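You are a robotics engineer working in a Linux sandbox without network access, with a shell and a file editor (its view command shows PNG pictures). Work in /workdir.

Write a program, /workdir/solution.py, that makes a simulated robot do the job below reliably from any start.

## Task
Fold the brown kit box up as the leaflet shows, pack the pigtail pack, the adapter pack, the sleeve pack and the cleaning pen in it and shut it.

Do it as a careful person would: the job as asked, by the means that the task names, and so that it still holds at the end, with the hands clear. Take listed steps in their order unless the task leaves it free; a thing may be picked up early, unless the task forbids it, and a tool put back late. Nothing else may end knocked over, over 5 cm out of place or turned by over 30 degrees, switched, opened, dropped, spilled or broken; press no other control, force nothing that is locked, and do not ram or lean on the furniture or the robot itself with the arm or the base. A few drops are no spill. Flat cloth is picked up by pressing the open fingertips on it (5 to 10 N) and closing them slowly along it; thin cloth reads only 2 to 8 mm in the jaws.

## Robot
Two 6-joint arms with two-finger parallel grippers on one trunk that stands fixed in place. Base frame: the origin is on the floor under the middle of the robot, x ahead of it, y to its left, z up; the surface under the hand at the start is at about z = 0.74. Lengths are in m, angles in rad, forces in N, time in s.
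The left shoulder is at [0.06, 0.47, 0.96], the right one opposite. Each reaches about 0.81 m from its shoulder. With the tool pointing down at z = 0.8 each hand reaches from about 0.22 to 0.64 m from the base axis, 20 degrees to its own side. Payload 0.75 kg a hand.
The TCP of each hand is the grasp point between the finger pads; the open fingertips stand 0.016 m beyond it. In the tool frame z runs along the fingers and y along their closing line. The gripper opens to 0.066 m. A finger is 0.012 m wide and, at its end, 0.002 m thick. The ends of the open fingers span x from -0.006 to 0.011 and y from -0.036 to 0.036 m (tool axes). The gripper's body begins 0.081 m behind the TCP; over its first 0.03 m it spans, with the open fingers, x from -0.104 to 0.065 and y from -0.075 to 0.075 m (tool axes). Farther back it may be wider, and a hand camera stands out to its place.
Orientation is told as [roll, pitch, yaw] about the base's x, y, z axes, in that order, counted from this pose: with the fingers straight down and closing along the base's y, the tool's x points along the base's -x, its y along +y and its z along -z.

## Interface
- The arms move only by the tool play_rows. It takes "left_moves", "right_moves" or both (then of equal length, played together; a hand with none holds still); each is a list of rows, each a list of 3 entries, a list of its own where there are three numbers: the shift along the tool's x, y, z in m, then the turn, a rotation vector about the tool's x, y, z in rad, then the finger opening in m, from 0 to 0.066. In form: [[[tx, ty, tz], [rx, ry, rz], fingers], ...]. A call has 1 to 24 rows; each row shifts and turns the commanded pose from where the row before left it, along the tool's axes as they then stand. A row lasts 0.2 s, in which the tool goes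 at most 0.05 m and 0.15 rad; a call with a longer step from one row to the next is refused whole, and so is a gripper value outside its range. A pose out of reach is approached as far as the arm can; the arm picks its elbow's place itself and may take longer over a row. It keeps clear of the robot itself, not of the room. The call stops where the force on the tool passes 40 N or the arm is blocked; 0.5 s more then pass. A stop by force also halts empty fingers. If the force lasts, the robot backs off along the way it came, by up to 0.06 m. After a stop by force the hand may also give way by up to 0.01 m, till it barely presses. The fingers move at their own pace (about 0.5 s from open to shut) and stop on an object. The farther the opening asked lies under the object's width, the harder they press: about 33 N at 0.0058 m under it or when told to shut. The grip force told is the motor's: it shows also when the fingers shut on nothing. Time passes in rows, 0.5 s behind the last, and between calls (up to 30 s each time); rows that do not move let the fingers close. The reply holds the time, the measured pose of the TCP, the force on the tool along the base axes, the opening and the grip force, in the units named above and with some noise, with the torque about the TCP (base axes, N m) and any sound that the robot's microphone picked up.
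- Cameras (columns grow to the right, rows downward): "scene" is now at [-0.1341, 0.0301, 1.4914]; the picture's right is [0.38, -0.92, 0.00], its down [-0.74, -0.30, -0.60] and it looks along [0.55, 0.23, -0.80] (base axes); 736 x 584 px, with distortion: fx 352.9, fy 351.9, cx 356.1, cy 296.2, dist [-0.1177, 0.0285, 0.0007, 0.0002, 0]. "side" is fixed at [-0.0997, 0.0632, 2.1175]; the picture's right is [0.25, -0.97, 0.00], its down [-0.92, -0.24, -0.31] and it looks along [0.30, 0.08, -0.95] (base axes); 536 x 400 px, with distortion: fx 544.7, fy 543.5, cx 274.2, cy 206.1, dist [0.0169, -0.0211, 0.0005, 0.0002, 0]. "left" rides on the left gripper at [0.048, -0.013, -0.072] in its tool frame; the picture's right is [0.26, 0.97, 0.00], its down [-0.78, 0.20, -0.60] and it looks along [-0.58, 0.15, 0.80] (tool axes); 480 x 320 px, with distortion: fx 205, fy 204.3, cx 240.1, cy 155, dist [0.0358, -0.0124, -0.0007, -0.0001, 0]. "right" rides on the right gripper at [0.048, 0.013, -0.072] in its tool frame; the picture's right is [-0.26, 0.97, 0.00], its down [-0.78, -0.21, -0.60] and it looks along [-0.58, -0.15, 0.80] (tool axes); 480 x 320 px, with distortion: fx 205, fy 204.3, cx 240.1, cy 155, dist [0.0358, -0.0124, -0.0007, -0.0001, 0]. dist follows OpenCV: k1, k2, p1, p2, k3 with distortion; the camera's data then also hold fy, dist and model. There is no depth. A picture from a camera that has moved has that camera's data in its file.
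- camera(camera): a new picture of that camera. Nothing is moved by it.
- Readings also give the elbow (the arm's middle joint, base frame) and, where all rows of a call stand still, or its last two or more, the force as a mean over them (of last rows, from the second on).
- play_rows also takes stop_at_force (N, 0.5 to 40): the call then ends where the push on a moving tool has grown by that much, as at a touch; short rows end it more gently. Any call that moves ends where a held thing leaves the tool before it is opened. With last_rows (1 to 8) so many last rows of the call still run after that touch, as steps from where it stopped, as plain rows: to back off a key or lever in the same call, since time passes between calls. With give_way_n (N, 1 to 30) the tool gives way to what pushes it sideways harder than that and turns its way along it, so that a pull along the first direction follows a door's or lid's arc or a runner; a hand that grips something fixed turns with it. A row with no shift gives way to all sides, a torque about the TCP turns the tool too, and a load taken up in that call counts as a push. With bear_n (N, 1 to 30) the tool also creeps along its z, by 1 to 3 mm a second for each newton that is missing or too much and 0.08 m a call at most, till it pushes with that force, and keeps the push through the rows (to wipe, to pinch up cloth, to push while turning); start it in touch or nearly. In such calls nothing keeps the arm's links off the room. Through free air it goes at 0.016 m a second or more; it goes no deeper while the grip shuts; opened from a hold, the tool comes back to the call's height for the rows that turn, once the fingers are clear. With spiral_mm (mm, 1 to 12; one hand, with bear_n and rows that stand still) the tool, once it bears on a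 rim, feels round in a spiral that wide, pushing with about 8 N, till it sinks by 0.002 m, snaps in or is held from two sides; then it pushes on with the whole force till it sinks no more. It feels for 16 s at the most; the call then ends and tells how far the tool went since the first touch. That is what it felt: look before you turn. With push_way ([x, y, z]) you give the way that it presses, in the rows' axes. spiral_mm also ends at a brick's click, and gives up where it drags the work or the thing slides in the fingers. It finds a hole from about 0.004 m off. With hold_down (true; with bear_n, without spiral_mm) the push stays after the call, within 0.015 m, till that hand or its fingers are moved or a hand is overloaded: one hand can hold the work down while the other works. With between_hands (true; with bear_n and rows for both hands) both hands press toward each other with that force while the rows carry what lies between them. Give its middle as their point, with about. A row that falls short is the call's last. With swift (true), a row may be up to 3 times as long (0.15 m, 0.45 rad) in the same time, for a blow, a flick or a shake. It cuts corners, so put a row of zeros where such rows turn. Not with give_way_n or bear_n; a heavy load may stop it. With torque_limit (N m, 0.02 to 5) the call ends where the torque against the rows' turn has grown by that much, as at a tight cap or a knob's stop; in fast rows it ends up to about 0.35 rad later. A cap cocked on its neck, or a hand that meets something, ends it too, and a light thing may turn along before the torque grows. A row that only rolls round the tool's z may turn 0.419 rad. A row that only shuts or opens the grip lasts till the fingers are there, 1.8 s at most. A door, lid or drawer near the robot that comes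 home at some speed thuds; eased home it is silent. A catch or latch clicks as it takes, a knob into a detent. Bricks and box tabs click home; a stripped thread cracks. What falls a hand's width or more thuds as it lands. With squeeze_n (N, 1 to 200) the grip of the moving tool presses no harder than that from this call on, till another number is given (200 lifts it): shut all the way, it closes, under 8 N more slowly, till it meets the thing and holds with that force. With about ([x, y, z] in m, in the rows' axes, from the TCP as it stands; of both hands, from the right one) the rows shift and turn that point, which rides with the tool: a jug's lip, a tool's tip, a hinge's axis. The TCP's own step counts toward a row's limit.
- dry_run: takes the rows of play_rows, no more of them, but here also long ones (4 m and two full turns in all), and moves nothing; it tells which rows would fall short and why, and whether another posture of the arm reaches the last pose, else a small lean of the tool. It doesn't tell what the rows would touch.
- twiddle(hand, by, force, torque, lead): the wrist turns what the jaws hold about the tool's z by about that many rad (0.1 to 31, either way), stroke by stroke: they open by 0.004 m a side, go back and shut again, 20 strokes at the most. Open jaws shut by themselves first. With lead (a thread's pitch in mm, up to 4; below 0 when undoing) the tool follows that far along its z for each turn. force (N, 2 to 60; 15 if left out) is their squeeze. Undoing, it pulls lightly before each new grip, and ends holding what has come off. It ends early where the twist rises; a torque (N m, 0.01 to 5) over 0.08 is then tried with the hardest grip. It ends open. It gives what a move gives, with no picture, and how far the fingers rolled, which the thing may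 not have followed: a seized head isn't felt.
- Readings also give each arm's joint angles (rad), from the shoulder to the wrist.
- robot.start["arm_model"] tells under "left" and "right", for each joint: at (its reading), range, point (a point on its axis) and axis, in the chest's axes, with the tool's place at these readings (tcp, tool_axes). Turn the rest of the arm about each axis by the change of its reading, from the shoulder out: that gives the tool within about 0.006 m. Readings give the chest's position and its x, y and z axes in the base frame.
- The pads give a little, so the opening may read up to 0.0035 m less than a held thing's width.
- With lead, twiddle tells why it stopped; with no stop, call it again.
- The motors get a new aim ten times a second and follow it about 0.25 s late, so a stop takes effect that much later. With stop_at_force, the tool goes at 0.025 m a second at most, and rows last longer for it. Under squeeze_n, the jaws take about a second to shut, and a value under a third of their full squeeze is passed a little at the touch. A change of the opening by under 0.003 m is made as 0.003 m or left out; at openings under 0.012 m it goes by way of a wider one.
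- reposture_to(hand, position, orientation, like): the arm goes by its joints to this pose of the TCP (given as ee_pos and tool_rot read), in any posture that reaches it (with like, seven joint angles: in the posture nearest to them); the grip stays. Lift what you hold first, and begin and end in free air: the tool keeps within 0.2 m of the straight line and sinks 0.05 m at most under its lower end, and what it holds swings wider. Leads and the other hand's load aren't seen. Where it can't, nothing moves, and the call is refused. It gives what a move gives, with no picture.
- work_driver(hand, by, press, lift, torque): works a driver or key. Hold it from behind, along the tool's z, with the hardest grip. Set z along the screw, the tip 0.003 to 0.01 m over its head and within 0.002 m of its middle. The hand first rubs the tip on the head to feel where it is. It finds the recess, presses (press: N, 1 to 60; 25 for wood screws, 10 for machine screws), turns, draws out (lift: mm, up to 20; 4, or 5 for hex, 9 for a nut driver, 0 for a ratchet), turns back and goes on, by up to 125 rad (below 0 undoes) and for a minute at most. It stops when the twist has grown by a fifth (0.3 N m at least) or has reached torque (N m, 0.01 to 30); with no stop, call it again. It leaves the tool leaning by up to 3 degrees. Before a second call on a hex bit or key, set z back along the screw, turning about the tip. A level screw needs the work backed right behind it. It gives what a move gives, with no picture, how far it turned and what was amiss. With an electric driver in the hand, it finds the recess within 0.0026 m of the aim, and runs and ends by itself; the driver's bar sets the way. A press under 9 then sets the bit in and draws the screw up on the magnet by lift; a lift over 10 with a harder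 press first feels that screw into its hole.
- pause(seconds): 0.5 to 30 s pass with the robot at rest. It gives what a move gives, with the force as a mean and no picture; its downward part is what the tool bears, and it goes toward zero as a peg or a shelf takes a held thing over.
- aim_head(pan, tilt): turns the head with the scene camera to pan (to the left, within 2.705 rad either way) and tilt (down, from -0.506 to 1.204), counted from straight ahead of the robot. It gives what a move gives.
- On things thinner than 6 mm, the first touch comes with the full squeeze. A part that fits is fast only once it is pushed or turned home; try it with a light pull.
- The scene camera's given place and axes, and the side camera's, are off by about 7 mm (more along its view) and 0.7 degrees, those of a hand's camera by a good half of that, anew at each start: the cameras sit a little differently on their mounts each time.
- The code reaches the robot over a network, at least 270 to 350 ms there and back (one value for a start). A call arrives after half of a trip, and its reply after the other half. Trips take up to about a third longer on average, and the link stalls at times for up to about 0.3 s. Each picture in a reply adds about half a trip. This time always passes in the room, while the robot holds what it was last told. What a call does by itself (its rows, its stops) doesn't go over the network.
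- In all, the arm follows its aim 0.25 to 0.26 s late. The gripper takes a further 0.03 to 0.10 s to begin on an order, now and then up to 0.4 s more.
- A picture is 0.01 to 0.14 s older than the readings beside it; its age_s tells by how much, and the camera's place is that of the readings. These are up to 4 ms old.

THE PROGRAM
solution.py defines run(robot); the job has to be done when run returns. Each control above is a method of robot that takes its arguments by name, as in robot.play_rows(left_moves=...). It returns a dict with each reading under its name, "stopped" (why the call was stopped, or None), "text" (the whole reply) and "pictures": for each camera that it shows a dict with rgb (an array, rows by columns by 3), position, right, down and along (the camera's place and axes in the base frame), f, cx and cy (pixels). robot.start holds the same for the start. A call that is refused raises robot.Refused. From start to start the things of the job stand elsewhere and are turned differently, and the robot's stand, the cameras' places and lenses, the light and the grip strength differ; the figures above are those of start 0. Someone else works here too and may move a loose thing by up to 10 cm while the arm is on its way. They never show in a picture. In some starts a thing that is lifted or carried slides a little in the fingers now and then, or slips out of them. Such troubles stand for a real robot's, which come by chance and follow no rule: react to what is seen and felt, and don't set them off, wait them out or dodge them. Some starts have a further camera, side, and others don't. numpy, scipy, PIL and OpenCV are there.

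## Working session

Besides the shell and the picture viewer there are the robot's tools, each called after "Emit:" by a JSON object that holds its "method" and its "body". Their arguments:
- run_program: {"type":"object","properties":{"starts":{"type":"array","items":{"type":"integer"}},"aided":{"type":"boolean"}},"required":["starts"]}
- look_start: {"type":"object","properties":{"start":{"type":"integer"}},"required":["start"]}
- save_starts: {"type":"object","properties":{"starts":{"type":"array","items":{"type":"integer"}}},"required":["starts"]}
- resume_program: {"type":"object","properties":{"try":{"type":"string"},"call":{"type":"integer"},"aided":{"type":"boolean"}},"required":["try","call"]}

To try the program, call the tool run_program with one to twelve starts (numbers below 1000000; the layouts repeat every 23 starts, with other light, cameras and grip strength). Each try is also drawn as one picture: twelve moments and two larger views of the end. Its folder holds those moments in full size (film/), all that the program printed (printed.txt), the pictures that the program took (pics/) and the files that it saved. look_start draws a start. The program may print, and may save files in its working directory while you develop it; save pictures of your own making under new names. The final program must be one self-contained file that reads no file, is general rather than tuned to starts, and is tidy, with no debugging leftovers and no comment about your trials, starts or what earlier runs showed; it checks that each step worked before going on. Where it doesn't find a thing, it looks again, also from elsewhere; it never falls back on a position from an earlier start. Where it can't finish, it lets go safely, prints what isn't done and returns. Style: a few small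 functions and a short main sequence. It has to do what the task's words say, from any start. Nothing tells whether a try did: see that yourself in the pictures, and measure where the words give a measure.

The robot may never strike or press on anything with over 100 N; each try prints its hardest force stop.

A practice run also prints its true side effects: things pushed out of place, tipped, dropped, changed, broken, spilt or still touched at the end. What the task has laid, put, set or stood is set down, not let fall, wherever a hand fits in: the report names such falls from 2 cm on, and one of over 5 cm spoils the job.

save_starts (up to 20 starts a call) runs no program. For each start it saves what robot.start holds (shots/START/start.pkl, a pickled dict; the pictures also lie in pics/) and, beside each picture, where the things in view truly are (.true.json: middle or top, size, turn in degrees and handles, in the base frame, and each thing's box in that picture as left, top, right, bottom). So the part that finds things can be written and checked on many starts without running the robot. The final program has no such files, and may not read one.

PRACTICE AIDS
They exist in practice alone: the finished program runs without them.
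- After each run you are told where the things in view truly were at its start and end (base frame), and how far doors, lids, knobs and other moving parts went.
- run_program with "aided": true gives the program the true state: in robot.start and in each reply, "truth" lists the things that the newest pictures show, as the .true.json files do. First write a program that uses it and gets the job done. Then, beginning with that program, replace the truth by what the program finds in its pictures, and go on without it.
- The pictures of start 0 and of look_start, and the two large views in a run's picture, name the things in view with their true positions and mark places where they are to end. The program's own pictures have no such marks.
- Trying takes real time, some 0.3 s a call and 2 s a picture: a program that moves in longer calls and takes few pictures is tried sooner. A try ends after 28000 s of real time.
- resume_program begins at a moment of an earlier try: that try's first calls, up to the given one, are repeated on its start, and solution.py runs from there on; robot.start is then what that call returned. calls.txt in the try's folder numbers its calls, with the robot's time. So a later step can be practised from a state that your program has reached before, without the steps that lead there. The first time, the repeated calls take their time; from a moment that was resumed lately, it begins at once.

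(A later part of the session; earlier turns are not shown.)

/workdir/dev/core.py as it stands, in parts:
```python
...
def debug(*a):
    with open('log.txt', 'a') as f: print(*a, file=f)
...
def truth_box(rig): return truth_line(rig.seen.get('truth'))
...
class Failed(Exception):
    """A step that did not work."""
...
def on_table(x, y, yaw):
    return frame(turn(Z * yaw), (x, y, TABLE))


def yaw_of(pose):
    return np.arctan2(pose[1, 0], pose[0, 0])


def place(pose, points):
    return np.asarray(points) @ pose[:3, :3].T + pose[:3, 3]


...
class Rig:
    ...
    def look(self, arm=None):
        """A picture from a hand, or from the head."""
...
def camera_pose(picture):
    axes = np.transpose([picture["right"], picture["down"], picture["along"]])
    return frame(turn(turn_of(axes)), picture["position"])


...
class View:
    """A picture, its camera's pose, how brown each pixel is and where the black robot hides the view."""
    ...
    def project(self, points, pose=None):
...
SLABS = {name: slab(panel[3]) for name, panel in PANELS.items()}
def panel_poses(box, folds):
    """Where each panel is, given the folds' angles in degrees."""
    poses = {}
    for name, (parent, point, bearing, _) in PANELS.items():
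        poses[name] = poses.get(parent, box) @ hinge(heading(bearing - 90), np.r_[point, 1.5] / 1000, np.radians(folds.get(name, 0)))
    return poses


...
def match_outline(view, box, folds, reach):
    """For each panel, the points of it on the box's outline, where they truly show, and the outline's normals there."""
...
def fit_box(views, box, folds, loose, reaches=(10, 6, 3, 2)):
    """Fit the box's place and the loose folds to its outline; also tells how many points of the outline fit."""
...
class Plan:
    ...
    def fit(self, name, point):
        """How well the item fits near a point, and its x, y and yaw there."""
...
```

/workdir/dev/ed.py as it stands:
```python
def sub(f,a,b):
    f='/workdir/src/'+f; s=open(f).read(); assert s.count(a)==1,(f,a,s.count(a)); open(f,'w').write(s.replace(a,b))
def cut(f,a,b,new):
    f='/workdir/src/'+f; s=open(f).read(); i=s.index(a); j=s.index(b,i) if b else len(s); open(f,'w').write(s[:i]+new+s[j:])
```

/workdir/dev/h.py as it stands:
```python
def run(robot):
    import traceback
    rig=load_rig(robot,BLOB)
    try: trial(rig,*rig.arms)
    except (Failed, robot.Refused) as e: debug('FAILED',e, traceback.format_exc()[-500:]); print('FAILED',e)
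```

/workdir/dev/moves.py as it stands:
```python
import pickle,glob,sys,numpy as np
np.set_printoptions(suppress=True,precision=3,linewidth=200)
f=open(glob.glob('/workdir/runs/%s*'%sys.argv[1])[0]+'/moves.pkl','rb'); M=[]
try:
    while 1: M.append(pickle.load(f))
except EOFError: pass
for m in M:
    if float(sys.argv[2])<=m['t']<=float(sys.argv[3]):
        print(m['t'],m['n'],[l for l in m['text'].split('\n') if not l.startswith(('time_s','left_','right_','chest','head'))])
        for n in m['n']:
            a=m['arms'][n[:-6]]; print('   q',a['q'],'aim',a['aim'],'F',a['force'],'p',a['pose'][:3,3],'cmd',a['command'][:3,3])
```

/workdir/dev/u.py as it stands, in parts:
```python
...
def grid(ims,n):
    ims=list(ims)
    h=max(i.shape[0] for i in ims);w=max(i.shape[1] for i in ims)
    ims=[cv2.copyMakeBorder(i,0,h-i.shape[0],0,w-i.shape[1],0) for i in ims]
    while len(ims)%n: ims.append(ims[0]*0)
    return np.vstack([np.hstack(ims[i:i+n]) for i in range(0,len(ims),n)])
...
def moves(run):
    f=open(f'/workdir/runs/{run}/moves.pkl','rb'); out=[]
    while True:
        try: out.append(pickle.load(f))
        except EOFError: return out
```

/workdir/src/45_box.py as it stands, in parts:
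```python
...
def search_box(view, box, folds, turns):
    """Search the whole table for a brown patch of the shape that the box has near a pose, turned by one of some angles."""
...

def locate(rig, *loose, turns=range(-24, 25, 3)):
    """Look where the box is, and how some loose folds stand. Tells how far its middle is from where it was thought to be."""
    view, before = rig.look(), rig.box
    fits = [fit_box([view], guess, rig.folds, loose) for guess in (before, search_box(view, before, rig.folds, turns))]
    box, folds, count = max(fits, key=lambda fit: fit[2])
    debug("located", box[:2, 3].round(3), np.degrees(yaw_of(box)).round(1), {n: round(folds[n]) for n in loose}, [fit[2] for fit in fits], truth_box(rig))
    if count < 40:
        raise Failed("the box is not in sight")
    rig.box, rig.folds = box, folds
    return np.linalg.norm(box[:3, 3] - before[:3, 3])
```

```bash
cd /workdir; dev/l 101_start24 | cut -c1-150; dev/l 101_start26 | cut -c1-150 | grep -v "^  File\|^    "
```

```text
## 101_start24
===== survey
===== clear_table
items {'cle': array([ 0.259, -0.128,  1.301]), 'ada': array([ 0.512, -0.114, -0.185]), 'pig': array([ 0.553, -0.207, -0.882]), 'sle': array([ 0.371, -
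===== raise_sides
 132 seated gf 8.6 shift -1.8 [0.350 0.189 -1] [51  6 -2] [-7  5  5] F [15  2  2] w58.2 
 136 lifted gf 0.1 [0.351 0.188 -1] Rs=10 [ 17 -13  36] [-38 -11  42] F [10 -7 -4] w55.7 
 148 seated gf 7.9 shift -8.7 [0.350 0.188 0] [44  0 -2] [-14   1   5] F [12  3  4] w58.1 
 151 lifted gf 2.0 [0.350 0.188 0] Rs=58 [22  1 34] [-34   2  40] F [13 -5 -7] w56.3 
 154 set [0.350 0.188 0] Rs=27 [61 -1 14] [ 6 -1 19] F [-1  0  3] w55.7 
 162 upright gf 2.3 [0.350 0.188 0] Rs=109 [-19  -5  43] [-75  -4  51] F [11 -6 -2] w56.3 
 164 folded gf 1.3 [0.350 0.188 0] Rs=124 [-31  -5  37] [-86  -4  45] F [10 -6 -1] w56.1 
 173 far side [0.351 0.188 0] Rs=67 [-109  147  322] [-81 196 321] F [ 4 -2  3] w55.7 
 215 seated gf 9.3 shift 0.0 [0.392 0.193 1] [-3  0  4] [55 -1 -1] F [18 -4  2] w58.4 
 218 lifted gf 0.1 [0.392 0.193 1] Ls=9 [-36  -3  46] [19 -1 40] F [ 1  0 -5] w55.6 
 230 seated gf 10.2 shift -0.4 [0.391 0.193 1] [-6  0  4] [53 -1 -1] F [21 -6  2] w58.7 
 234 lifted gf 2.7 [0.392 0.193 1] Ls=63 [-30  -2  45] [26 -1 39] F [ 3  2 -5] w56.1 
 238 set [0.391 0.193 1] Ls=31 [ 6  2 17] [61  2 12] F [-1  2  3] w55.4 
 245 upright gf 1.6 [0.391 0.193 1] Ls=116 [-72   0  47] [-16   0  39] F [ 9 -5  1] w56.1 
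 247 folded gf 1.5 [0.391 0.193 1] Ls=133 [-83   1  40] [-28   1  33] F [ 8 -5  4] w56.0 
 256 near side [0.391 0.193 1] Ls=72 [-143  147  322] [-115  194  322] F [ 0 -1 -4] w55.4 
===== fold_ears
 291 ear [0.365 0.194 -1] LFe=120 Ls=83 [-66 -77  36] [-111  -70   36] F [ 4 -7 -3] w46.1 
located [0.364 0.194] -1.2 {} [180, 180] [0.365 0.194 -1] LFe=64 Ls=70
 307 ear [0.365 0.194 -1] RFe=118 Rs=71 [ 66 -78  37] [111 -71  37] F [ 10 -10  -3] w45.9 
located [0.364 0.193] -1.3 {} [246, 246] [0.365 0.194 -1] RFe=63 Rs=64
 325 ear [0.368 0.193 -2] LBe=169 Ls=85 [-94  53  28] [-83  53  28] F [-3  3  2] w10.9 
located [0.367 0.193] -2.0 {} [224, 224] [0.368 0.193 -2] LBe=94 Ls=73
 343 ear [0.367 0.193 -1] RBe=172 Rs=78 [100  57  29] [85 57 29] F [-6  5  2] w14.3 
 354 ears [0.368 0.193 -1] RBe=94 Rs=68 [104  59  73] [75 59 73] F [ 2 -1 -3] w29.7 
===== lock_front
 379 seated gf 6.2 shift -0.4 [0.364 0.190 -1] [56  4 -1] [-2  4  4] F [16  0 -3] w57.8 
 383 lifted gf 2.7 [0.364 0.191 -1] IW=20 WT=37 [32  4 46] [-24   3  52] F [18 -6  4] w56.6 
 386 set [0.363 0.190 -1] IW=5 WT=14 [68  4 14] [13  4 18] F [1 0 3] w55.7 
 403 under gf 0.9 [0.363 0.190 -1] WT=17 [25  3  6] [-10   2  50] F [ 6 -5  4] w55.9 
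 407 root gf 0.0 [0.363 0.190 -1] IW=14 WT=110 LFe=70 RFe=70 [-18 -20  27] [-51 -22  71] F [13 -5  8] w55.7 
 416 creased [0.363 0.190 -1] WT=59 IW=7 RFe=63 LFe=64 [  22 -126    2] F [-2  1 25] w0.0 
 442 seated gf 0.3 shift -10.0 [0.360 0.186 -1] WT=50 [ 29 -20   5] [-27 -23  12] F [-9  5 -4] w55.7 
 446 lifted gf 0.1 [0.360 0.186 -1] WT=68 FW=5 [ 13 -11  44] [-43 -13  50] F [14 -7  1] w55.9 
located [0.356 0.186] -1.9 {} [176, 176] [0.360 0.186 -1] WT=52 FW=-0
 458 seated gf 0.6 shift -10.0 [0.359 0.185 -1] WT=48 [ 29 -19   5] [-26 -21  13] F [-2  4 -3] w55.9 
 462 lifted gf 1.0 [0.359 0.185 -1] WT=62 FW=8 [ 12 -12  47] [-43 -14  53] F [14 -7  1] w55.9 
 465 set [0.359 0.185 -1] WT=43 FW=1 [68  5 14] [13  5 18] F [-2  1  3] w55.7 
located [0.357 0.185] -1.6 {} [204, 204] [0.359 0.184 -1] WT=30
 482 under gf 0.1 [0.358 0.183 -1] [22  3  8] [-12   3  51] F [ 5 -5  4] w55.7 
 486 root gf 0.1 [0.358 0.183 -1] IW=14 WT=112 LFe=71 RFe=71 [-19 -19  30] [-53 -21  75] F [14 -6 10] w55.6 
 494 creased [0.358 0.183 -2] WT=60 IW=7 RFe=63 LFe=64 [  22 -127    2] F [-1  1 26] w0.0 
 520 seated gf 0.1 shift -10.0 [0.356 0.180 -2] WT=49 [ 30 -19   5] [-25 -21  12] F [ 0  0 -4] w55.7 
 524 lifted gf 0.8 [0.356 0.180 -2] WT=70 FW=5 [ 11 -11  45] [-44 -12  51] F [13 -6  0] w55.9 
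 528 set [0.356 0.179 -2] WT=53 FW=-0 [67  5 12] [11  5 16] F [0 0 2] w55.7 
located [0.352 0.179] -2.3 {} [187, 188] [0.356 0.179 -2] WT=46
 544 under gf 0.1 [0.354 0.178 -2] [22  3  9] [-13   3  52] F [ 6 -4  3] w55.7 
 548 root gf 0.2 [0.354 0.178 -2] IW=13 WT=111 LFe=69 RFe=69 [-20 -20  33] [-53 -22  77] F [15 -6 12] w55.4 
 556 creased [0.354 0.178 -2] WT=62 IW=7 RFe=63 LFe=64 [  21 -128    2] F [-3  1 27] w0.0 
FAILED the wall top could not be creased Traceback (most recent call last):
  File "solution.py", line 1644, in run
    step(rig)
    ~~~~^^^^^
  File "solution.py", line 1288, in lock_front
    crease_wall_top(rig)
    ~~~~~~~~~~~~~~~^^^^^
  File "solution.py", line 1203, in crease_wall_top
    raise Failed("the wall top could not be creased")
<run_path>.Failed: the wall top could not be creased
## 101_start26
===== survey
===== clear_table
items {'cle': array([ 0.484, -0.164,  1.172]), 'ada': array([ 0.39 , -0.203, -1.172]), 'pig': array([ 0.545, -0.274,  0.822]), 'sle': array([ 0.645, -
===== raise_sides
 144 seated gf 8.7 shift 0.0 [0.352 0.189 2] [56  1  0] [-3  1  6] F [21 -4  6] w59.3 
 147 lifted gf 0.1 [0.349 0.189 3] Rs=10 [ 19 -17  33] [-37 -15  40] F [10 -8 -5] w55.9 
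 159 seated gf 5.6 shift -5.9 [0.350 0.188 3] [47  0  0] [-11  -1   7] F [20 -2 10] w58.0 
 162 lifted gf 2.3 [0.349 0.188 3] Rs=54 [26  0 34] [-31   0  40] F [14 -6 -5] w57.2 
 165 set [0.350 0.188 3] Rs=25 [61 -3 10] [ 5 -2 15] F [0 0 3] w56.2 
 173 upright gf 2.3 [0.350 0.188 3] Rs=112 [-18  -4  39] [-74  -3  48] F [12 -7 -4] w56.9 
 174 folded gf 1.7 [0.350 0.188 3] Rs=128 [-28  -4  34] [-84  -3  42] F [ 9 -6  0] w56.7 
 183 far side [0.350 0.188 3] Rs=69 [-103  160  320] [-72 207 319] F [ 5 -3  3] w56.2 
 216 seated gf 7.6 shift -0.8 [0.381 0.200 1] [-7  0  5] [53 -1 -1] F [16 -7  7] w59.3 
 220 lifted gf 0.0 [0.381 0.200 1] Ls=11 [-35  -4  45] [21 -2 39] F [ 1 -1 -4] w56.4 
 231 seated gf 7.3 shift -5.6 [0.381 0.201 1] [-11   1   6] [48  1  0] F [15 -5  3] w59.0 
 234 lifted gf 2.3 [0.381 0.201 1] Ls=59 [-32   0  42] [24  0 36] F [ 4  0 -8] w56.9 
 237 set [0.381 0.201 1] Ls=28 [-3 -4 13] [53 -4  8] F [ 4 -4  3] w56.4 
 245 upright gf 1.8 [0.381 0.201 0] Ls=111 [-73   2  47] [-17   2  39] F [ 9 -5  3] w56.9 
 247 folded gf 1.2 [0.381 0.201 0] Ls=130 [-84   2  41] [-28   2  33] F [ 7 -5  4] w56.7 
 255 near side [0.380 0.201 0] Ls=70 [-139  140  321] [-111  189  320] F [ 0 -2 -5] w56.4 
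===== fold_ears
 289 ear [0.358 0.199 -2] LFe=113 Ls=74 [-64 -78  34] [-110  -71   34] F [ 4 -8 -4] w46.3 
located [0.365 0.194] -1.1 {} [145, 145] [0.358 0.199 -2] LFe=60 Ls=68
 305 ear [0.358 0.200 -2] RFe=115 Rs=73 [ 65 -79  35] [110 -72  35] F [ 11 -10  -4] w46.0 
located [0.365 0.194] -1.2 {} [235, 235] [0.358 0.200 -2] RFe=61 Rs=67
 322 ear [0.360 0.199 -2] LBe=172 Ls=78 [-96  52  25] [-84  52  25] F [-3  4  4] w12.7 
located [0.367 0.194] -1.9 {} [215, 215] [0.361 0.200 -2] LBe=93 Ls=70
 340 ear [0.362 0.199 -3] RBe=168 Rs=86 [99 56 26] [86 56 26] F [-5  5  4] w13.0 
 350 ears [0.358 0.200 -2] RBe=94 Rs=69 [103  58  71] [73 58 71] F [ 3 -2 -4] w29.9 
===== lock_front
   STOP 374.7 stopped in row 11 (left hand): the force on the tool passed its limit at 40 N (the readings are from after the stop); the commanded pose
FAILED the right hand was stopped: stopped in row 11 (left hand): the force on the tool passed its limit at 40 N (the readings are from after the stop
<run_path>.Failed: the right hand was stopped: stopped in row 11 (left hand): the force on the tool passed its limit at 40 N (the readings are from af
```

```bash
cd /workdir; dev/l 101_start48 | cut -c1-140 | grep -v "at item\|gripped"
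```

```text
## 101_start48
===== survey
===== clear_table
items {'cle': array([ 0.279, -0.125,  1.381]), 'ada': array([ 0.451, -0.165, -0.245]), 'pig': array([ 0.525, -0.172,  1.651]), 'sle': array(
===== raise_sides
 128 seated gf 6.9 shift -1.6 [0.346 0.187 1] [51  5 -1] [-7  4  5] F [19 -3  5] w58.0 
 132 lifted gf 0.1 [0.345 0.187 1] Rs=10 [ 15 -13  33] [-40 -10  40] F [ 9 -8 -4] w55.7 
 144 seated gf 8.2 shift -8.6 [0.345 0.187 2] [44  2 -1] [-14   2   6] F [13  2  5] w58.2 
 148 lifted gf 2.4 [0.344 0.187 2] Rs=58 [22  3 34] [-34   3  41] F [14 -5 -5] w56.4 
 151 set [0.345 0.187 2] Rs=27 [61 -1 13] [ 6 -1 18] F [ 1 -1  3] w55.7 
 159 upright gf 2.5 [0.345 0.187 2] Rs=111 [-21  -3  42] [-76  -2  50] F [11 -5 -3] w56.4 
 161 folded gf 0.8 [0.345 0.187 2] Rs=125 [-30  -3  37] [-85  -3  45] F [ 8 -4  1] w55.9 
 170 far side [0.345 0.186 2] Rs=68 [-102  151  322] [-73 199 322] F [ 5 -3  3] w55.7 
 209 seated gf 8.4 shift 0.0 [0.395 0.192 2] [-3  1  5] [55  1  0] F [18 -6  2] w58.4 
 213 lifted gf 0.0 [0.395 0.192 2] Ls=11 [-37  -4  46] [19 -2 40] F [ 1  1 -6] w55.9 
 225 seated gf 8.6 shift -2.6 [0.394 0.192 2] [-8  0  6] [51 -1  1] F [18 -3  2] w58.9 
 228 lifted gf 2.6 [0.394 0.192 2] Ls=60 [-30  -2  42] [27 -1 37] F [ 4 -1 -7] w56.8 
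 231 set [0.394 0.192 2] Ls=29 [ 8  1 19] [63  1 14] F [0 2 4] w55.9 
 240 upright gf 1.8 [0.393 0.192 2] Ls=112 [-70   2  48] [-14   2  41] F [ 8 -5  1] w56.6 
 242 folded gf 1.7 [0.393 0.192 2] Ls=128 [-81   2  43] [-25   2  35] F [ 8 -3  3] w56.6 
 250 near side [0.393 0.192 2] Ls=70 [-144  146  323] [-114  194  322] F [ 0 -1 -4] w55.9 
===== fold_ears
 286 ear [0.363 0.195 -1] LFe=119 Ls=74 [-67 -75  35] [-112  -68   35] F [ 4 -8 -3] w46.2 
located [0.364 0.196] -0.7 {} [172, 172] [0.363 0.195 -1] LFe=63 Ls=67
 303 ear [0.363 0.195 -1] RFe=119 Rs=73 [ 64 -78  36] [109 -71  36] F [ 8 -8 -3] w46.0 
located [0.364 0.195] -0.8 {} [234, 234] [0.363 0.195 -1] RFe=64 Rs=66
 321 ear [0.365 0.194 -1] LBe=171 Ls=83 [-98  52  28] [-84  52  28] F [-4  5  2] w13.6 
located [0.367 0.195] -1.4 {} [221, 221] [0.366 0.194 -2] LBe=93 Ls=70
 340 ear [0.361 0.194 0] RBe=172 Rs=77 [97 54 30] [84 54 30] F [-6  5  2] w12.6 
 350 ears [0.361 0.194 0] RBe=96 Rs=68 [102  59  74] [73 59 74] F [ 3 -1 -4] w29.7 
===== lock_front
 376 seated gf 7.4 shift -1.3 [0.361 0.190 0] [55  0 -2] [-3  0  4] F [14  0 -3] w58.0 
 380 lifted gf 2.8 [0.361 0.194 1] IW=15 WT=39 [28  2 47] [-29   1  53] F [19 -7  4] w56.6 
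 383 set [0.361 0.193 1] IW=1 WT=16 [68  2 13] [12  2 18] F [-2  2  3] w55.7 
 400 under gf 0.5 [0.360 0.192 1] IW=5 WT=23 [23  3  7] [-12   3  51] F [ 7 -3  4] w55.9 
 404 root gf 2.0 [0.360 0.192 1] IW=9 WT=115 LFe=69 RFe=69 [-15 -18  25] [-49 -19  69] F [16 -5  8] w56.1 
 413 creased [0.360 0.192 1] WT=62 IW=3 RFe=64 LFe=64 [  20 -126    2] F [ 0  0 27] w0.0 
 442 seated gf 6.5 shift -2.7 [0.357 0.188 0] FW=4 [52  2  2] [ 3  2 30] F [14 -1  0] w57.5 
 445 lifted gf 1.2 [0.357 0.189 0] FW=58 LFe=73 Ls=64 RFe=73 Rs=63 [27 -5 44] [-21  -6  73] F [11 -5 -1] w56.1 
 449 set [0.357 0.188 0] WT=55 FW=20 LFe=63 RFe=64 [93  1 12] [44  1 39] F [ 1 -1  3] w55.7 
 458 pinned [0.357 0.188 0] WT=51 FW=93 IW=-0 LFe=112 RFe=113 Ls=66 [-14 -91  45] [-14 -83  57] F [ 0 -1 12] w14.0 
 473 side [0.358 0.189 0] WT=62 Ls=88 LFe=90 Rs=66 [-13 -91  44] [-13 -84  56] F [ 1  0 12] w14.0 
 483 side [0.357 0.189 0] WT=80 FW=89 Rs=88 RFe=92 [-13 -92  43] [-13 -84  55] F [ 1 -1 12] w14.3 
 494 64 [0.359 0.187 -1] WT=97 RFe=90 IW=59 [19 -2 34] [-22  -2  18] F [-8 -7  5] w44.2 
 502 eased -4.6 gf 11.7 [0.358 0.188 -2] WT=72 IW=108 [ 42 -97  28] [ 42 -81  22] F [-2  3  3] w16.8 
 506 pressed [0.358 0.188 -2] WT=83 IW=98 [-23 -88  40] [-24 -79  54] F [ 0 -1 24] w16.1  heard: click, click
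 521 rolled [0.359 0.187 -2] WT=90 [-108  158  322] [-90 190 321] F [ 0 -2 -4] w36.1 
===== pack
located [0.357 0.189] -2.1 {} [250, 250] [0.359 0.187 -2] IW=89
items {'cle': array([ 0.28 , -0.125,  1.341]), 'ada': array([ 0.45 , -0.165, -0.265]), 'pig': array([ 0.525, -0.173, -1.491]), 'sle': array(
 601 put [0.345 0.070 2] [19 28 10] [ 2 28 10] F [ -7 -11   7] w17.5 
 628 put [0.345 0.070 2] [ 57 -29  10] [ 24 -29  10] F [ 0 -1  4] w32.9 
 657 put [0.345 0.070 2] [-59  48   8] [-18  49   8] F [1 3 3] w40.9 
 684 put [0.345 0.070 2] [-60 -28   9] [-13 -28   9] F [1 2 4] w46.9 
===== fold_flap
 765 seated gf 10.6 shift 0.0 [0.358 -0.107 0] [-14   2   4] [45  2  0] F [19  2 -1] w58.7 
 769 lifted gf 6.4 [0.358 -0.107 0] Fl=47 [-25   2  36] [33  2 31] F [14  6  2] w57.7 
 772 set [0.358 -0.106 0] Fl=21 [-6 -1 20] [50 -1 15] F [ 0 -1  3] w55.9 
 778 upright gf 0.7 [0.359 -0.105 1] Fl=120 [-55   5  72] [-16   6  32] F [5 3 4] w56.1 
 778 folded gf 0.7 [0.359 -0.105 1] [-55   5  72] [-16   6  32] F [5 3 4] w56.1 
 785 flap [0.359 -0.105 1] Fl=66 [-107  440  323] [-78 489 323] F [ 1  0 -4] w55.9 
===== fold_wings
 816 seated gf 8.8 shift 0.0 [0.367 -0.119 1] [45  4 -1] [-13   3   5] F [17  0  4] w58.4 
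 819 lifted gf 3.4 [0.368 -0.118 1] Rw=44 [32  6 30] [-24   5  36] F [17 -4 -5] w56.8 
 822 set [0.369 -0.119 1] Rw=19 [53 -1 14] [-2 -1 19] F [-1  0  2] w55.9 
 829 upright gf 2.1 [0.369 -0.119 1] Rw=111 [-11  -1  34] [-67  -1  43] F [12 -4 -5] w56.6 
 833 folded gf 0.1 [0.369 -0.119 1] Rw=172 [-33  -2   7] [-87  -1  15] F [-6  4 18] w55.2 
 842 far wing [0.370 -0.119 1] Rw=97 [-116  451  323] [-88 500 322] F [ 5 -3  3] w55.9 
 877 seated gf 9.3 shift 0.0 [0.382 -0.113 -1] [-13   3   5] [45  2  0] F [18 -4  1] w58.7 
 881 lifted gf 0.0 [0.382 -0.113 -1] Lw=11 [-47  -7  40] [ 9 -4 35] F [ 0  0 -7] w55.9 
 894 seated gf 10.7 shift 0.0 [0.381 -0.113 -1] [-15   1   5] [44  0  0] F [20 -5  4] w59.3 
 897 lifted gf 3.3 [0.381 -0.113 -1] Lw=64 [-35   0  37] [21  0 32] F [ 6 -2 -4] w56.8 
 900 set [0.381 -0.113 -1] Lw=31 [-6  0 18] [50  0 13] F [ 0 -3  3] w55.9 
 907 upright gf 3.1 [0.381 -0.113 -1] Lw=113 [-65  -1  39] [-9 -1 31] F [11 -5  2] w56.8 
 911 folded gf 1.3 [0.381 -0.113 -1] Lw=172 [-87   0  14] [-31   1   7] F [ 5 -7 22] w56.4 
 920 near wing [0.381 -0.113 -1] Lw=97 [-144  442  326] [-117  491  326] F [ 0 -1 -3] w55.9 
===== lift_lid
 945 pinched [0.379 -0.108 0] [-83 244  23] F [1 0 1] w2.5 
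located [ 0.377 -0.107] 0.4 {'back wall': 14} [164, 165] [0.379 -0.108 0]
 966 behind [0.379 -0.108 0] [-25 381  20] F [-3  1  4] w0.0 
===== shut
 989 147 [0.379 -0.108 0] Lid=56 [-34 -31 136] F [-5  9  1] w0.0 
located [ 0.397 -0.106] 0.9 {'lid': 75} [137, 137] [0.379 -0.108 0] Lid=67
 997 158 [0.379 -0.108 0] [-54 -43 112] F [-5  9  2] w0.0 
1003 on flap [0.379 -0.108 0] [ 23 -95 101] [ 23 -43 109] F [2 2 4] w52.4 
1013 backed [0.379 -0.108 0] BW=90 [ 53 100  44] [ -7 100  44] F [-7  7  3] w59.6 
1023 in [0.380 -0.108 1] Fl=95 Lid=80 [ 26 -82  62] [ 27 -55  82] F [ 0 -1 -4] w33.4 
1033 home [0.380 -0.109 1] Fl=89 Lid=91 [ 24 -92  55] [ 24 -54  54] F [ 3  2 12] w37.3 
located [ 0.381 -0.108] 0.9 {'lid': 88} [220, 267] [0.380 -0.109 1]
1046 shut [0.380 -0.109 1] [-126  443  322] [-96 494 322] F [ 4 -4  1] w59.6 
```

```bash
cd /workdir; grep pressed runs/101_start*/log.txt | cut -d: -f2 | grep -v "^ *[0-9]" | tr -s ' ' | tr '\n' ';' | cut -c1-3000; echo; python3 dev/moves.py 101_start26 352 376 | cut -c1-200 | grep -v "^3.*allow"; cat > dev/fmax.py <<'E'
import pickle,glob,sys,numpy as np
for d in sorted(glob.glob('/workdir/runs/%s*'%sys.argv[1])):
    f=open(d+'/moves.pkl','rb'); M=[]
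    try:
        while 1: M.append(pickle.load(f))
    except EOFError: pass
    print(d[-11:],[(m['t'],n[0],round(np.linalg.norm(a['force'])),round(np.linalg.norm(a['push']))) for m in M for n,a in m['arms'].items() if np.linalg.norm(a['force'])>float(sys.argv[2])])
E
python3 dev/fmax.py 101 32;  python3 dev/fmax.py 098 32
```

```text
 pressed right 16 10.0 [ 0.7 5.7 14.4]; pressed left 14 9.0 [-6. 2.8 19.6]; pressed right 22 13.0 [ 5.7 10.5 23.6]; pressed left 14 9.0 [ 0.6 -0.3 11.6]; pressed right 16 10.0 [ 6.6 7.8 16.1]; pressed left 22 13.0 [-1. 0.2 25. ]; pressed left 22 9.5 [-2.1 3. 27.6]; pressed left 22 13.0 [-1.4 -3.4 20.7]; pressed left 22 9.3 [ 0.2 1.6 27. ]; pressed left 22 13.0 [ 0.6 -3.3 23.4]; pressed left 22 10.7 [-2. 1.6 27.8]; pressed right 16 10.0 [-1.6 -1.9 21.3]; pressed left 14 9.0 [ 2.3 -1.3 11.8]; pressed right 16 10.0 [-0.2 2.5 19.5]; pressed right 22 13.0 [ 1.1 5.6 26.2]; pressed left 14 3.3 [ 2.7 -0.8 19.4]; pressed right 16 10.0 [ 0.7 4.8 17.6]; pressed left 22 12.2 [-2.3 2.1 33.5]; pressed right 16 10.0 [ 2.3 -0.1 21. ]; pressed left 14 9.0 [-1.1 0.6 14.6]; pressed right 22 13.0 [ 2.3 5.4 26.2]; pressed left 14 9.0 [-1. 1.8 15.7]; pressed right 16 10.0 [ 4. 4.5 15.8]; pressed left 22 13.0 [-4. 2.1 29.7]; pressed left 22 12.2 [ 0.8 -1. 27.7]; pressed left 22 13.0 [ 1.2 -1.2 25.6]; pressed left 14 9.0 [ 2.9 -0.5 9.7]; pressed left 14 9.0 [ 2.6 0.1 12.7]; pressed left 14 9.0 [-0.1 -0.1 13.8]; pressed left 14 9.0 [-2.4 0.6 16.4]; pressed left 14 9.0 [ 1.8 -1.5 14.9]; pressed right 22 12.6 [ 6.3 10.2 26.4]; pressed right 22 11.4 [ 5.6 10.7 24.6]; pressed right 22 11.6 [ 4.4 5.9 24.8]; pressed right 15 7.6 [-2.6 -1.3 21.4]; pressed right 9 4.3 [-0.4 0.8 13.9];

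   q [ 0.477  0.301  2.092  0.784  0.728 -0.161] aim [ 0.477  0.29   2.097  0.765  0.724 -0.143] F [ 7.2 -3.1 -2.2] p [0.368 0.21  0.838] cmd [0.357 0.215 0.841]
   q [ 0.475  0.469  2.112  0.988  0.61  -0.416] aim [ 0.477  0.468  2.112  0.975  0.604 -0.402] F [1.2 0.3 3.4] p [0.367 0.212 0.775] cmd [0.354 0.214 0.77 ]
   q [ 0.477  0.514  2.118  1.053  0.581 -0.486] aim [ 0.477  0.505  2.12   1.037  0.581 -0.475] F [-0.1 -1.3 13.8] p [0.365 0.213 0.758] cmd [0.347 0.221 0.747]
   q [ 0.477  0.514  2.119  1.056  0.578 -0.491] aim [ 0.477  0.505  2.12   1.037  0.581 -0.475] F [-2.3  2.1 33.5] p [0.366 0.213 0.758] cmd [0.343 0.226 0.737]
   q [ 0.482  0.514  2.118  1.059  0.575 -0.492] aim [ 0.477  0.505  2.12   1.037  0.581 -0.475] F [-1.8 10.5 22.6] p [0.366 0.212 0.758] cmd [0.336 0.203 0.747]
   q [ 0.471 -0.445  1.925  0.117  1.677 -0.034] aim [ 0.472 -0.444  1.936  0.116  1.67  -0.037] F [ 1.3  1.2 -1.5] p [ 0.26  -0.36   1.084] cmd [ 0.246 -0.35   1.084]
   q [0.966 0.816 1.008 0.16  1.272 0.985] aim [0.963 0.814 1.016 0.165 1.257 0.985] F [-5.8 -9.1  0.1] p [0.36  0.009 0.843] cmd [0.353 0.01  0.848]
   q [0.967 0.92  1.058 0.164 1.113 0.977] aim [0.963 0.917 1.064 0.168 1.107 0.977] F [0.5 1.2 2.4] p [0.36  0.01  0.771] cmd [0.353 0.007 0.773]
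   q [0.978 0.972 0.995 0.155 1.111 0.997] aim [0.972 0.971 1.001 0.167 1.115 0.986] F [ 0.3  1.  -0.8] p [0.361 0.021 0.76 ] cmd [0.333 0.052 0.788]
101_start24 [(177.0, 'r', 33, 24), (182.7, 'r', 33, 24), (185.1, 'r', 33, 24), (187.1, 'r', 33, 24), (190.5, 'r', 32, 24), (211.1, 'r', 32, 25)]
101_start26 [(204.6, 'r', 33, 25), (206.6, 'r', 34, 25), (210.8, 'r', 34, 25), (212.7, 'r', 33, 25), (216.2, 'r', 35, 25), (219.5, 'r', 36, 25), (222.5, 'r', 35, 25), (224.8, 'r', 35, 25), (225.8, 'r', 35, 25), (227.7, 'r', 35, 25), (230.9, 'r', 35, 25), (234.2, 'r', 35, 25), (237.2, 'r', 35, 25), (243.8, 'r', 35, 25), (244.8, 'r', 35, 25), (246.7, 'r', 35, 25), (250.3, 'r', 36, 25), (255.0, 'r', 36, 25), (362.8, 'l', 34, 23)]
101_start48 [(191.9, 'r', 32, 24), (195.0, 'r', 32, 24), (197.5, 'r', 38, 25), (199.6, 'r', 36, 25), (204.0, 'r', 34, 25), (206.0, 'r', 34, 25), (209.1, 'r', 34, 25), (212.7, 'r', 34, 25), (215.8, 'r', 32, 25), (218.4, 'r', 34, 25), (219.5, 'r', 33, 25), (221.5, 'r', 33, 25), (224.8, 'r', 32, 25), (228.3, 'r', 33, 25), (231.4, 'r', 34, 25), (238.4, 'r', 32, 25), (241.6, 'r', 33, 25), (245.4, 'r', 33, 25), (250.4, 'r', 33, 25), (863.2, 'r', 37, 23), (865.7, 'r', 35, 24), (867.8, 'r', 34, 24), (872.2, 'r', 34, 24), (874.2, 'r', 34, 24), (877.4, 'r', 33, 24), (881.0, 'r', 34, 24), (883.9, 'r', 33, 24), (886.3, 'r', 34, 24), (887.5, 'r', 34, 24), (889.6, 'r', 34, 24), (893.5, 'r', 33, 24), (896.9, 'r', 34, 24), (899.8, 'r', 34, 24), (907.0, 'r', 34, 24), (910.7, 'r', 33, 24), (914.7, 'r', 35, 24), (920.0, 'r', 34, 24)]
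098_start23 [(236.6, 'r', 33, 25), (238.5, 'r', 35, 25), (243.0, 'r', 34, 25), (244.9, 'r', 34, 25), (248.4, 'r', 33, 25), (251.4, 'r', 33, 25), (253.9, 'r', 32, 25), (260.6, 'r', 32, 25), (261.9, 'r', 33, 25), (265.6, 'r', 33, 25), (901.6, 'r', 39, 23), (903.5, 'r', 39, 23), (907.9, 'r', 36, 23), (909.8, 'r', 35, 23), (913.4, 'r', 35, 23), (916.3, 'r', 34, 23), (918.9, 'r', 34, 23), (926.2, 'r', 33, 23)]
098_start29 [(273.0, 'r', 33, 25), (274.8, 'r', 32, 25), (279.0, 'r', 33, 25), (280.8, 'r', 32, 25), (286.6, 'r', 33, 25), (289.0, 'r', 32, 25), (295.5, 'r', 33, 25), (296.6, 'r', 32, 25), (300.2, 'r', 33, 25), (305.0, 'r', 32, 25)]
098_start36 []
```

```bash
cd /workdir; ls runs/101_start48 | tr '\n' ' '; cat runs/101_start48/pics/003_scene.json | head -c 600; echo; head -12 runs/101_start48/calls.txt; ls runs/101_start48/pics/*.png | head -12; cat dev/u.py; ls dev
```

```text
calls.txt clear_table.pkl end.pkl film film.png fold_ears.pkl fold_flap.pkl fold_wings.pkl lift_lid.pkl lock_front.pkl log.txt looks.pkl moves.pkl pack.pkl pics printed.txt raise_sides.pkl shut.pkl solution.py survey.pkl {"position": [-0.13, 0.0077, 1.4896], "right": [0.0995, -0.995, 0.0], "down": [-0.8096, -0.081, -0.5814], "along": [0.5785, 0.0579, -0.8136], "f": 437.6, "cx": 356.1, "cy": 296.2, "fy": 436.4, "dist": [-0.1177, 0.0285, 0.0007, 0.0002, 0], "model": "radial", "age_s": 0.129}
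1 2.5 s play_rows
2 4.0 s aim_head
3 4.4 s camera
4 5.6 s camera
5 8.8 s play_rows
6 9.2 s camera
7 11.5 s play_rows
8 11.9 s camera
9 15.6 s play_rows
10 16.1 s camera
11 18.2 s play_rows
12 18.6 s camera
runs/101_start48/pics/000_left.png
runs/101_start48/pics/000_right.png
runs/101_start48/pics/000_scene.png
runs/101_start48/pics/000_side.png
runs/101_start48/pics/003_scene.png
runs/101_start48/pics/004_scene.png
runs/101_start48/pics/006_left.png
runs/101_start48/pics/009_left.png
runs/101_start48/pics/011_left.png
runs/101_start48/pics/014_left.png
runs/101_start48/pics/017_left.png
runs/101_start48/pics/019_left.png
import json,pickle,numpy as np,cv2,glob,sys
np.set_printoptions(suppress=True,linewidth=200,precision=4)
def proj(p,P):
    q=(P-p['position'])@np.array([p['right'],p['down'],p['along']]).T
    x,y=q[...,0]/q[...,2],q[...,1]/q[...,2]; k1,k2,p1,p2,k3=p['dist']; r=x*x+y*y; f=1+k1*r+k2*r*r
    return np.stack([(x*f+2*p1*x*y+p2*(r+2*x*x))*p['f']+p['cx'],(y*f+p1*(r+2*y*y)+2*p2*x*y)*p['fy']+p['cy']],-1)
def ray(p,uv):
    K=np.array([[p['f'],0,p['cx']],[0,p['fy'],p['cy']],[0,0,1]])
    x,y=cv2.undistortPoints(np.array([[uv]],float),K,np.array(p['dist']))[0,0]
    d=x*np.array(p['right'])+y*np.array(p['down'])+p['along']; return d/np.linalg.norm(d)
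def tri(obs):
    A=np.zeros((3,3));b=np.zeros(3)
    for p,uv in obs:
        d=ray(p,uv);M=np.eye(3)-np.outer(d,d);A+=M;b+=M@p['position']
    return np.linalg.solve(A,b)
def start(s): return pickle.load(open(f'/workdir/shots/{s}/start.pkl','rb'))
def truth(s):
    T={}
    for f in glob.glob(f'/workdir/shots/{s}/pics/*.true.json'):
        for t in json.load(open(f))['things']: T[t['name']]=t
    return T
def grid(ims,n):
    ims=list(ims)
    h=max(i.shape[0] for i in ims);w=max(i.shape[1] for i in ims)
    ims=[cv2.copyMakeBorder(i,0,h-i.shape[0],0,w-i.shape[1],0) for i in ims]
    while len(ims)%n: ims.append(ims[0]*0)
    return np.vstack([np.hstack(ims[i:i+n]) for i in range(0,len(ims),n)])
COL=[(0,0,220),(0,150,0),(220,0,0),(180,180,0),(180,0,180),(0,170,220),(0,0,0)]
def plot(Y,Y2=None,w=800,h=260,title=''):
    Y=np.array(Y,float).reshape(len(Y),-1); al=Y if Y2 is None else np.r_[Y,Y2]
    lo,hi=al.min(),al.max(); im=np.full((h,w,3),255,np.uint8)
    fy=lambda v:(h-10-(v-lo)/(hi-lo+1e-9)*(h-20))
    st=10**np.floor(np.log10((hi-lo)/2+1e-9)); st*=1 if (hi-lo)/st<8 else 2
    for v in np.arange(np.ceil(lo/st)*st,hi,st): cv2.line(im,(0,int(fy(v))),(w,int(fy(v))),(220,220,220)); cv2.putText(im,'%g'%round(v,3),(0,int(fy(v))),0,.4,(0,0,0))
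    X=30+np.arange(len(Y))*(w-40)/len(Y)
    for Z,t in((Y,2),(Y2,1)):
        if Z is None: continue
        for i in range(Z.shape[1]): cv2.polylines(im,[np.c_[X,fy(Z[:,i])].astype(np.int32)],False,COL[i],t,cv2.LINE_AA)
    cv2.putText(im,title,(40,14),0,.5,(0,0,0)); return im
def moves(run):
    f=open(f'/workdir/runs/{run}/moves.pkl','rb'); out=[]
    while True:
        try: out.append(pickle.load(f))
        except EOFError: return out
a.png
ajar7.pkl
b.png
core.py
cp.sh
creased7.pkl
e1.py
e10.py
e11.py
e12.py
e13.py
e14.py
e15.py
e16.py
e17.py
e18.py
e19.py
e2.py
e20.py
e21.py
e22.py
e23.py
e24.py
e25.py
e26.py
e27.py
e28.py
e29.py
e3.py
e30.py
e31.py
e32.py
e33.py
e34.py
e35.py
e36.py
e37.py
e38.py
e4.py
e40.py
e41.py
e42.py
e43.py
e44.py
e45.py
e46.py
e47.py
e48.py
e49.py
e5.py
e6.py
e7.py
e8.py
e9.py
ears7.pkl
ed.py
fake.py
fits7.pkl
fk.py
fmax.py
geo.py
go.py
grip.py
h.py
held7.pkl
it.py
k.py
l
lay.json
lay.py
layouts.png
leaf.json
left7.pkl
lf.py
lf2.py
lib0.py
lidheld7.pkl
m.py
moves.py
mv.py
near7.pkl
ov.py
ov0.png
ov1.png
packed7.pkl
peek.py
pinned7.pkl
raised7.pkl
reach.py
rig7.pkl
right7.pkl
rolled7.pkl
sheet.py
sides7.pkl
t.py
tail.sh
tray7.pkl
u.py
v.py
wings7.pkl
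x.py
y.py
```

```bash
cd /workdir; for r in 101_start48 098_start29; do grep -c camera runs/$r/calls.txt; ls runs/$r/pics/*.png | wc -l; grep camera runs/$r/calls.txt | cut -d' ' -f1 | tail -12 | tr '\n' ' '; ls runs/$r/pics/*.png | xargs -n1 basename | tail -12 | tr '\n' ' '; echo; done; sed -n 30,70p runs/101_start48/calls.txt | tr '\n' ';'; ls runs/101_start48/pics/*.png | xargs -n1 basename | sed -n 16,32p | tr '\n' ' '
```

```text
208
212
536 539 540 544 545 551 552 558 559 564 565 566 557_left.png 560_scene.png 561_right.png 565_scene.png 566_left.png 572_scene.png 573_right.png 579_scene.png 580_right.png 585_scene.png 586_scene.png 587_left.png 
117
121
287 292 294 296 301 303 305 310 312 314 319 321 307_scene.png 312_right.png 314_right.png 316_scene.png 321_right.png 323_right.png 325_scene.png 330_right.png 332_right.png 334_scene.png 339_right.png 341_right.png 
30 57.5 s play_rows;31 57.8 s camera;32 62.9 s aim_head;33 63.3 s camera;34 64.7 s camera;35 67.1 s play_rows;36 67.5 s camera;37 69.8 s play_rows;38 73.5 s play_rows;39 75.6 s play_rows;40 76.0 s camera;41 79.1 s play_rows;42 80.8 s play_rows;43 81.9 s play_rows;44 84.6 s play_rows;45 86.5 s play_rows;46 86.9 s camera;47 90.0 s play_rows;48 91.6 s play_rows;49 95.4 s play_rows;50 98.2 s play_rows;51 101.2 s play_rows;52 101.6 s camera;53 105.0 s play_rows;54 106.3 s play_rows;55 107.9 s play_rows;56 109.8 s play_rows;57 110.2 s camera;58 113.5 s play_rows;59 115.4 s play_rows;60 116.8 s play_rows;61 117.2 s camera;62 119.0 s play_rows;63 123.2 s play_rows;64 125.2 s play_rows;65 128.3 s play_rows;66 128.7 s camera;67 131.8 s play_rows;68 132.2 s camera;69 134.9 s play_rows;70 135.3 s camera;031_right.png 033_right.png 036_right.png 038_scene.png 041_scene.png 042_scene.png 044_scene.png 049_scene.png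 056_scene.png 064_scene.png 070_scene.png 075_scene.png 081_left.png 083_left.png 086_scene.png 092_left.png 094_left.png 
```

```bash
cd /workdir; cat > dev/pv.py <<'E'
"""saved scene pictures of a run, with the state that the program had then"""
import sys,glob,json,pickle,os,numpy as np,cv2
sys.path.insert(0,'/workdir/dev')
import core as C
C.debug=lambda *a:None
def recs(f):
    out=[]; f=open(f,'rb')
    try:
        while 1: out.append(pickle.load(f))
    except EOFError: return out
class Run:
    def __init__(s,run):
        s.d=glob.glob('/workdir/runs/%s*'%run)[0]
        times=[float(l.split()[1]) for l in open(s.d+'/calls.txt') if 'camera' in l]
        pics=[p for p in sorted(glob.glob(s.d+'/pics/*.png'),key=lambda p:int(os.path.basename(p).split('_')[0])) if '/000_' not in p]
        s.pics=list(zip(times[-len(pics):],pics)); s.moves=recs(s.d+'/moves.pkl')
        f=[f for f in glob.glob(s.d+'/*.pkl') if not f.endswith(('moves.pkl','looks.pkl','survey.pkl'))][0]
        s.rest=pickle.load(open(f,'rb'))['rest']
    def at(s,t,cam='scene'):
        t,p=[(a,p) for a,p in s.pics if a>=t-.5 and cam in p][0]
        pic=json.load(open(p[:-4]+'.json')); pic['rgb']=cv2.imread(p)[...,::-1].copy()
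        m=[m for m in s.moves if m['t']<=t][-1]
        return C.View(pic,C.camera_pose(pic)@s.rest['head_error']),m['box'],dict(m['rest']['folds'])
def overlay(view,box,folds,k=3):
    im=cv2.resize(view.rgb[...,::-1],None,fx=k,fy=k,interpolation=cv2.INTER_CUBIC); P=C.panel_poses(box,folds); al=[]
    for n,(c,_) in C.SLABS.items():
        p=(view.project(C.place(P[n],c[:len(c)//2]))+.5)*k; al.append(p); cv2.polylines(im,[p.astype(np.int32)],True,(255,255,0),1,cv2.LINE_AA)
    for n,m in C.match_outline(view,box,folds,2).items():
        for r in m: cv2.circle(im,tuple(((r[3:5]+.5)*k).astype(int)),2,(0,0,255),-1)
    al=np.vstack(al); x0,y0=np.maximum(al.min(0).astype(int)-50,0); x1,y1=al.max(0).astype(int)+50
    return im[y0:y1,x0:x1]
E
cd dev; python3 - <<'E'
from pv import *
from u import grid
r=Run('101_start48'); ims=[]
v,b,f=r.at(997); f.update({'lid':67,'back wall':90}); b=C.on_table(.377,-.107,0.007); ims.append(overlay(v,b,f))
B,F,n=C.fit_box([v],b,f,['lid']); print(B[:2,3],F['lid'],n); ims.append(overlay(v,B,F))
v,b,f=r.at(1046); B,F,n=C.fit_box([v],b,f,['lid']); print(B[:2,3],F['lid'],n); ims.append(overlay(v,B,F))
cv2.imwrite('a.png',grid(ims,3))
E
```

```text
[ 0.3965 -0.106 ] 75.10115993909669 137
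[ 0.4141 -0.1066] 75.10400932918587 153
```

View /workdir/dev/a.png

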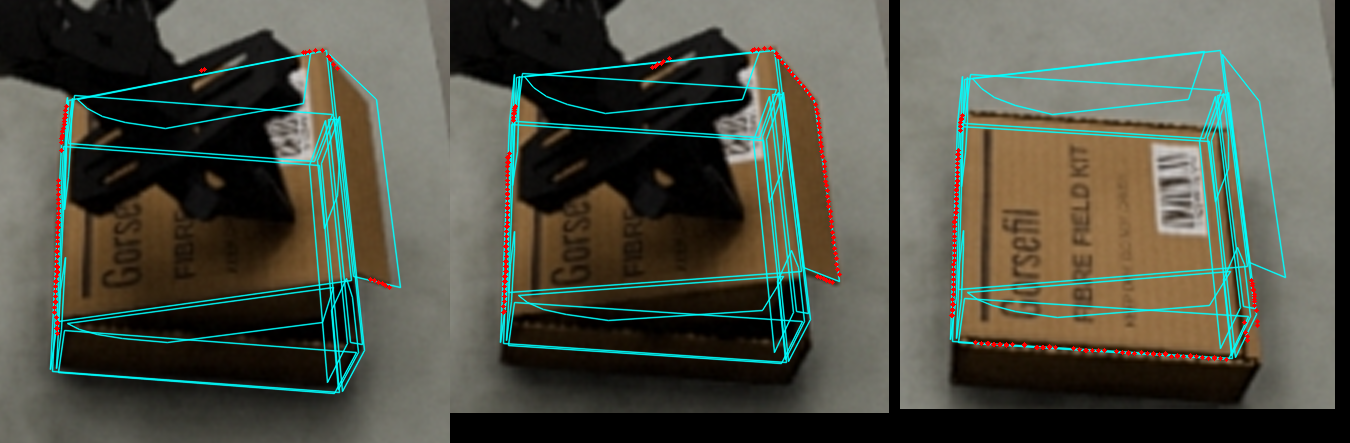

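```bash
cd /workdir/dev; python3 - <<'E'
from ed import *
cut('45_box.py','def locate(',None,'''def locate(rig, *guesses, turns=range(-24, 25, 3)):
    """Look where the box is and, from guesses at them, how some folds stand. Tells how far it is from where it was thought to be."""
    view, before, fits = rig.look(), rig.box, []
    for guess in guesses or [{}]:
        folds = {**rig.folds, **guess}
        fits += [fit_box([view], start, folds, list(guess)) for start in (before, search_box(view, before, folds, turns))]
    box, folds, count = max(fits, key=lambda fit: fit[2])
    debug("located", box[:2, 3].round(3), np.degrees(yaw_of(box)).round(1), {n: round(folds[n]) for g in guesses for n in g}, [fit[2] for fit in fits], truth_box(rig))
    if count < 40:
        raise Failed("the box is not in sight")
    rig.box, rig.folds = box, folds
    return np.linalg.norm(box[:3, 3] - before[:3, 3])
''')
E
cd ..; ./mk.py; cd dev; cat > t2.py <<'E'
from pv import *
import time
C.truth_box=lambda r:''
def test(run,t,*g,**over):
    r=Run(run); v,b,f=r.at(t); f.update(over.get('f',{}))
    class Rig: pass
    rig=Rig(); rig.box=b; rig.folds=f; rig.look=lambda:v
    C.debug=lambda *a:print(run,t,*a); t0=time.time(); C.locate(rig,*g); return rig
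if __name__=='__main__':
  W=[{"wall top":a,"inner wall":5} for a in (0,30,60)]
  for run,t in (('101_start24',416),('101_start24',494),('101_start24',556),('101_start48',413),('098_start23',426),('098_start29',456),('101_start24',386),('101_start48',383)): test(run,t,*W)
  for run,t in (('101_start48',997),('092',[m['t'] for m in Run('092').moves if m['rest']['folds'].get('lid')==67][0]-3)): test(run,t,{"lid":67,"flap":60},f={"back wall":90})
  S=[{"lid":a,"flap":b} for a,b in ((90,90),(70,60),(45,60),(20,60))]
  test('101_start48',1046,*S,f={"back wall":90}); test('101_start48',997,*S,f={"back wall":90})
E
python3 t2.py; grep -h " 158 \|creased" ../runs/092*/log.txt | cut -c1-100
```

```text
101_start24 416 located [0.362 0.19 ] -1.1 {'wall top': 44, 'inner wall': 25} [252, 251, 253, 253, 251, 251] 
101_start24 494 located [0.357 0.183] -1.6 {'wall top': 61, 'inner wall': 8} [239, 239, 239, 239, 239, 239] 
101_start24 556 located [0.354 0.178] -2.0 {'wall top': 60, 'inner wall': 12} [189, 245, 188, 197, 245, 245] 
101_start48 413 located [0.362 0.193] 0.6 {'wall top': 61, 'inner wall': 4} [233, 238, 236, 238, 238, 238] 
098_start23 426 located [0.36  0.192] 1.7 {'wall top': 60, 'inner wall': 8} [234, 234, 234, 234, 234, 234] 
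098_start29 456 located [0.351 0.198] 0.6 {'wall top': -2, 'inner wall': 3} [299, 299, 299, 299, 299, 299] 
101_start24 386 located [0.361 0.191] -1.5 {'wall top': 17, 'inner wall': 3} [192, 192, 192, 192, 192, 191] 
101_start48 383 located [0.36  0.194] 0.3 {'wall top': 27, 'inner wall': -16} [196, 196, 197, 197, 197, 197] 
1010 158 [0.379 -0.111 3] [-57 -45 110] F [-6  9  3] w0.0 Traceback (most recent call last):
  File "/workdir/dev/t2.py", line 12, in <module>
    for run,t in (('101_start48',997),('092',[m['t'] for m in Run('092').moves if m['rest']['folds'].get('lid')==67][0]-3)): test(run,t,{"lid":67,"flap":60},f={"back wall":90})
                                             ~~~~~~~~~~~~~~~~~~~~~~~~~~~~~~~~~~~~~~~~~~~~~~~~~~~~~~~~~~~~~~~~~~~~~~~^^^
IndexError: list index out of range
```

```bash
cd /workdir/dev; python3 - <<'E'
from t2 import *
for run,t in (('101_start48',997),('092',1010)): test(run,t,{"lid":67,"flap":60},f={"back wall":90})
S=[{"lid":a,"flap":b} for a,b in ((90,90),(70,60),(45,60),(20,60))]
test('101_start48',1046,*S,f={"back wall":90}); test('101_start48',997,*S,f={"back wall":90})
test('101_start48',1046,{"lid":90},f={"back wall":90,"flap":90})
E
grep -h "Lid=" ../runs/092*/log.txt | cut -c1-100
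```

```text
101_start48 997 located [ 0.39  -0.106] 1.1 {'lid': 72, 'flap': 63} [136, 134] 
092 1010 located [ 0.384 -0.109] 3.5 {'lid': 71, 'flap': 62} [164, 164] 
101_start48 1046 located [ 0.381 -0.108] 0.9 {'lid': 88, 'flap': 66} [220, 267, 171, 306, 245, 306, 220, 115] 
101_start48 997 located [ 0.392 -0.106] 1.2 {'lid': 73, 'flap': 62} [72, 26, 134, 134, 82, 137, 75, 24] 
101_start48 1046 located [ 0.381 -0.108] 0.9 {'lid': 88} [220, 267] 
1002 147 [0.379 -0.111 3] Lid=57 BW=90 LFe=90 [-38 -32 134] F [-5  9  2] w0.0 
located [ 0.396 -0.108] 3.2 {'lid': 76} [156, 156] [0.379 -0.111 3] Lid=68
1036 in [0.380 -0.111 3] Fl=96 Lid=78 [ 28 -81  68] [ 28 -55  87] F [ 1 -2 -4] w32.2 
1045 home [0.379 -0.112 3] Fl=89 Lid=91 [ 24 -93  55] [ 24 -57  54] F [ 6  3 11] w36.0 
```

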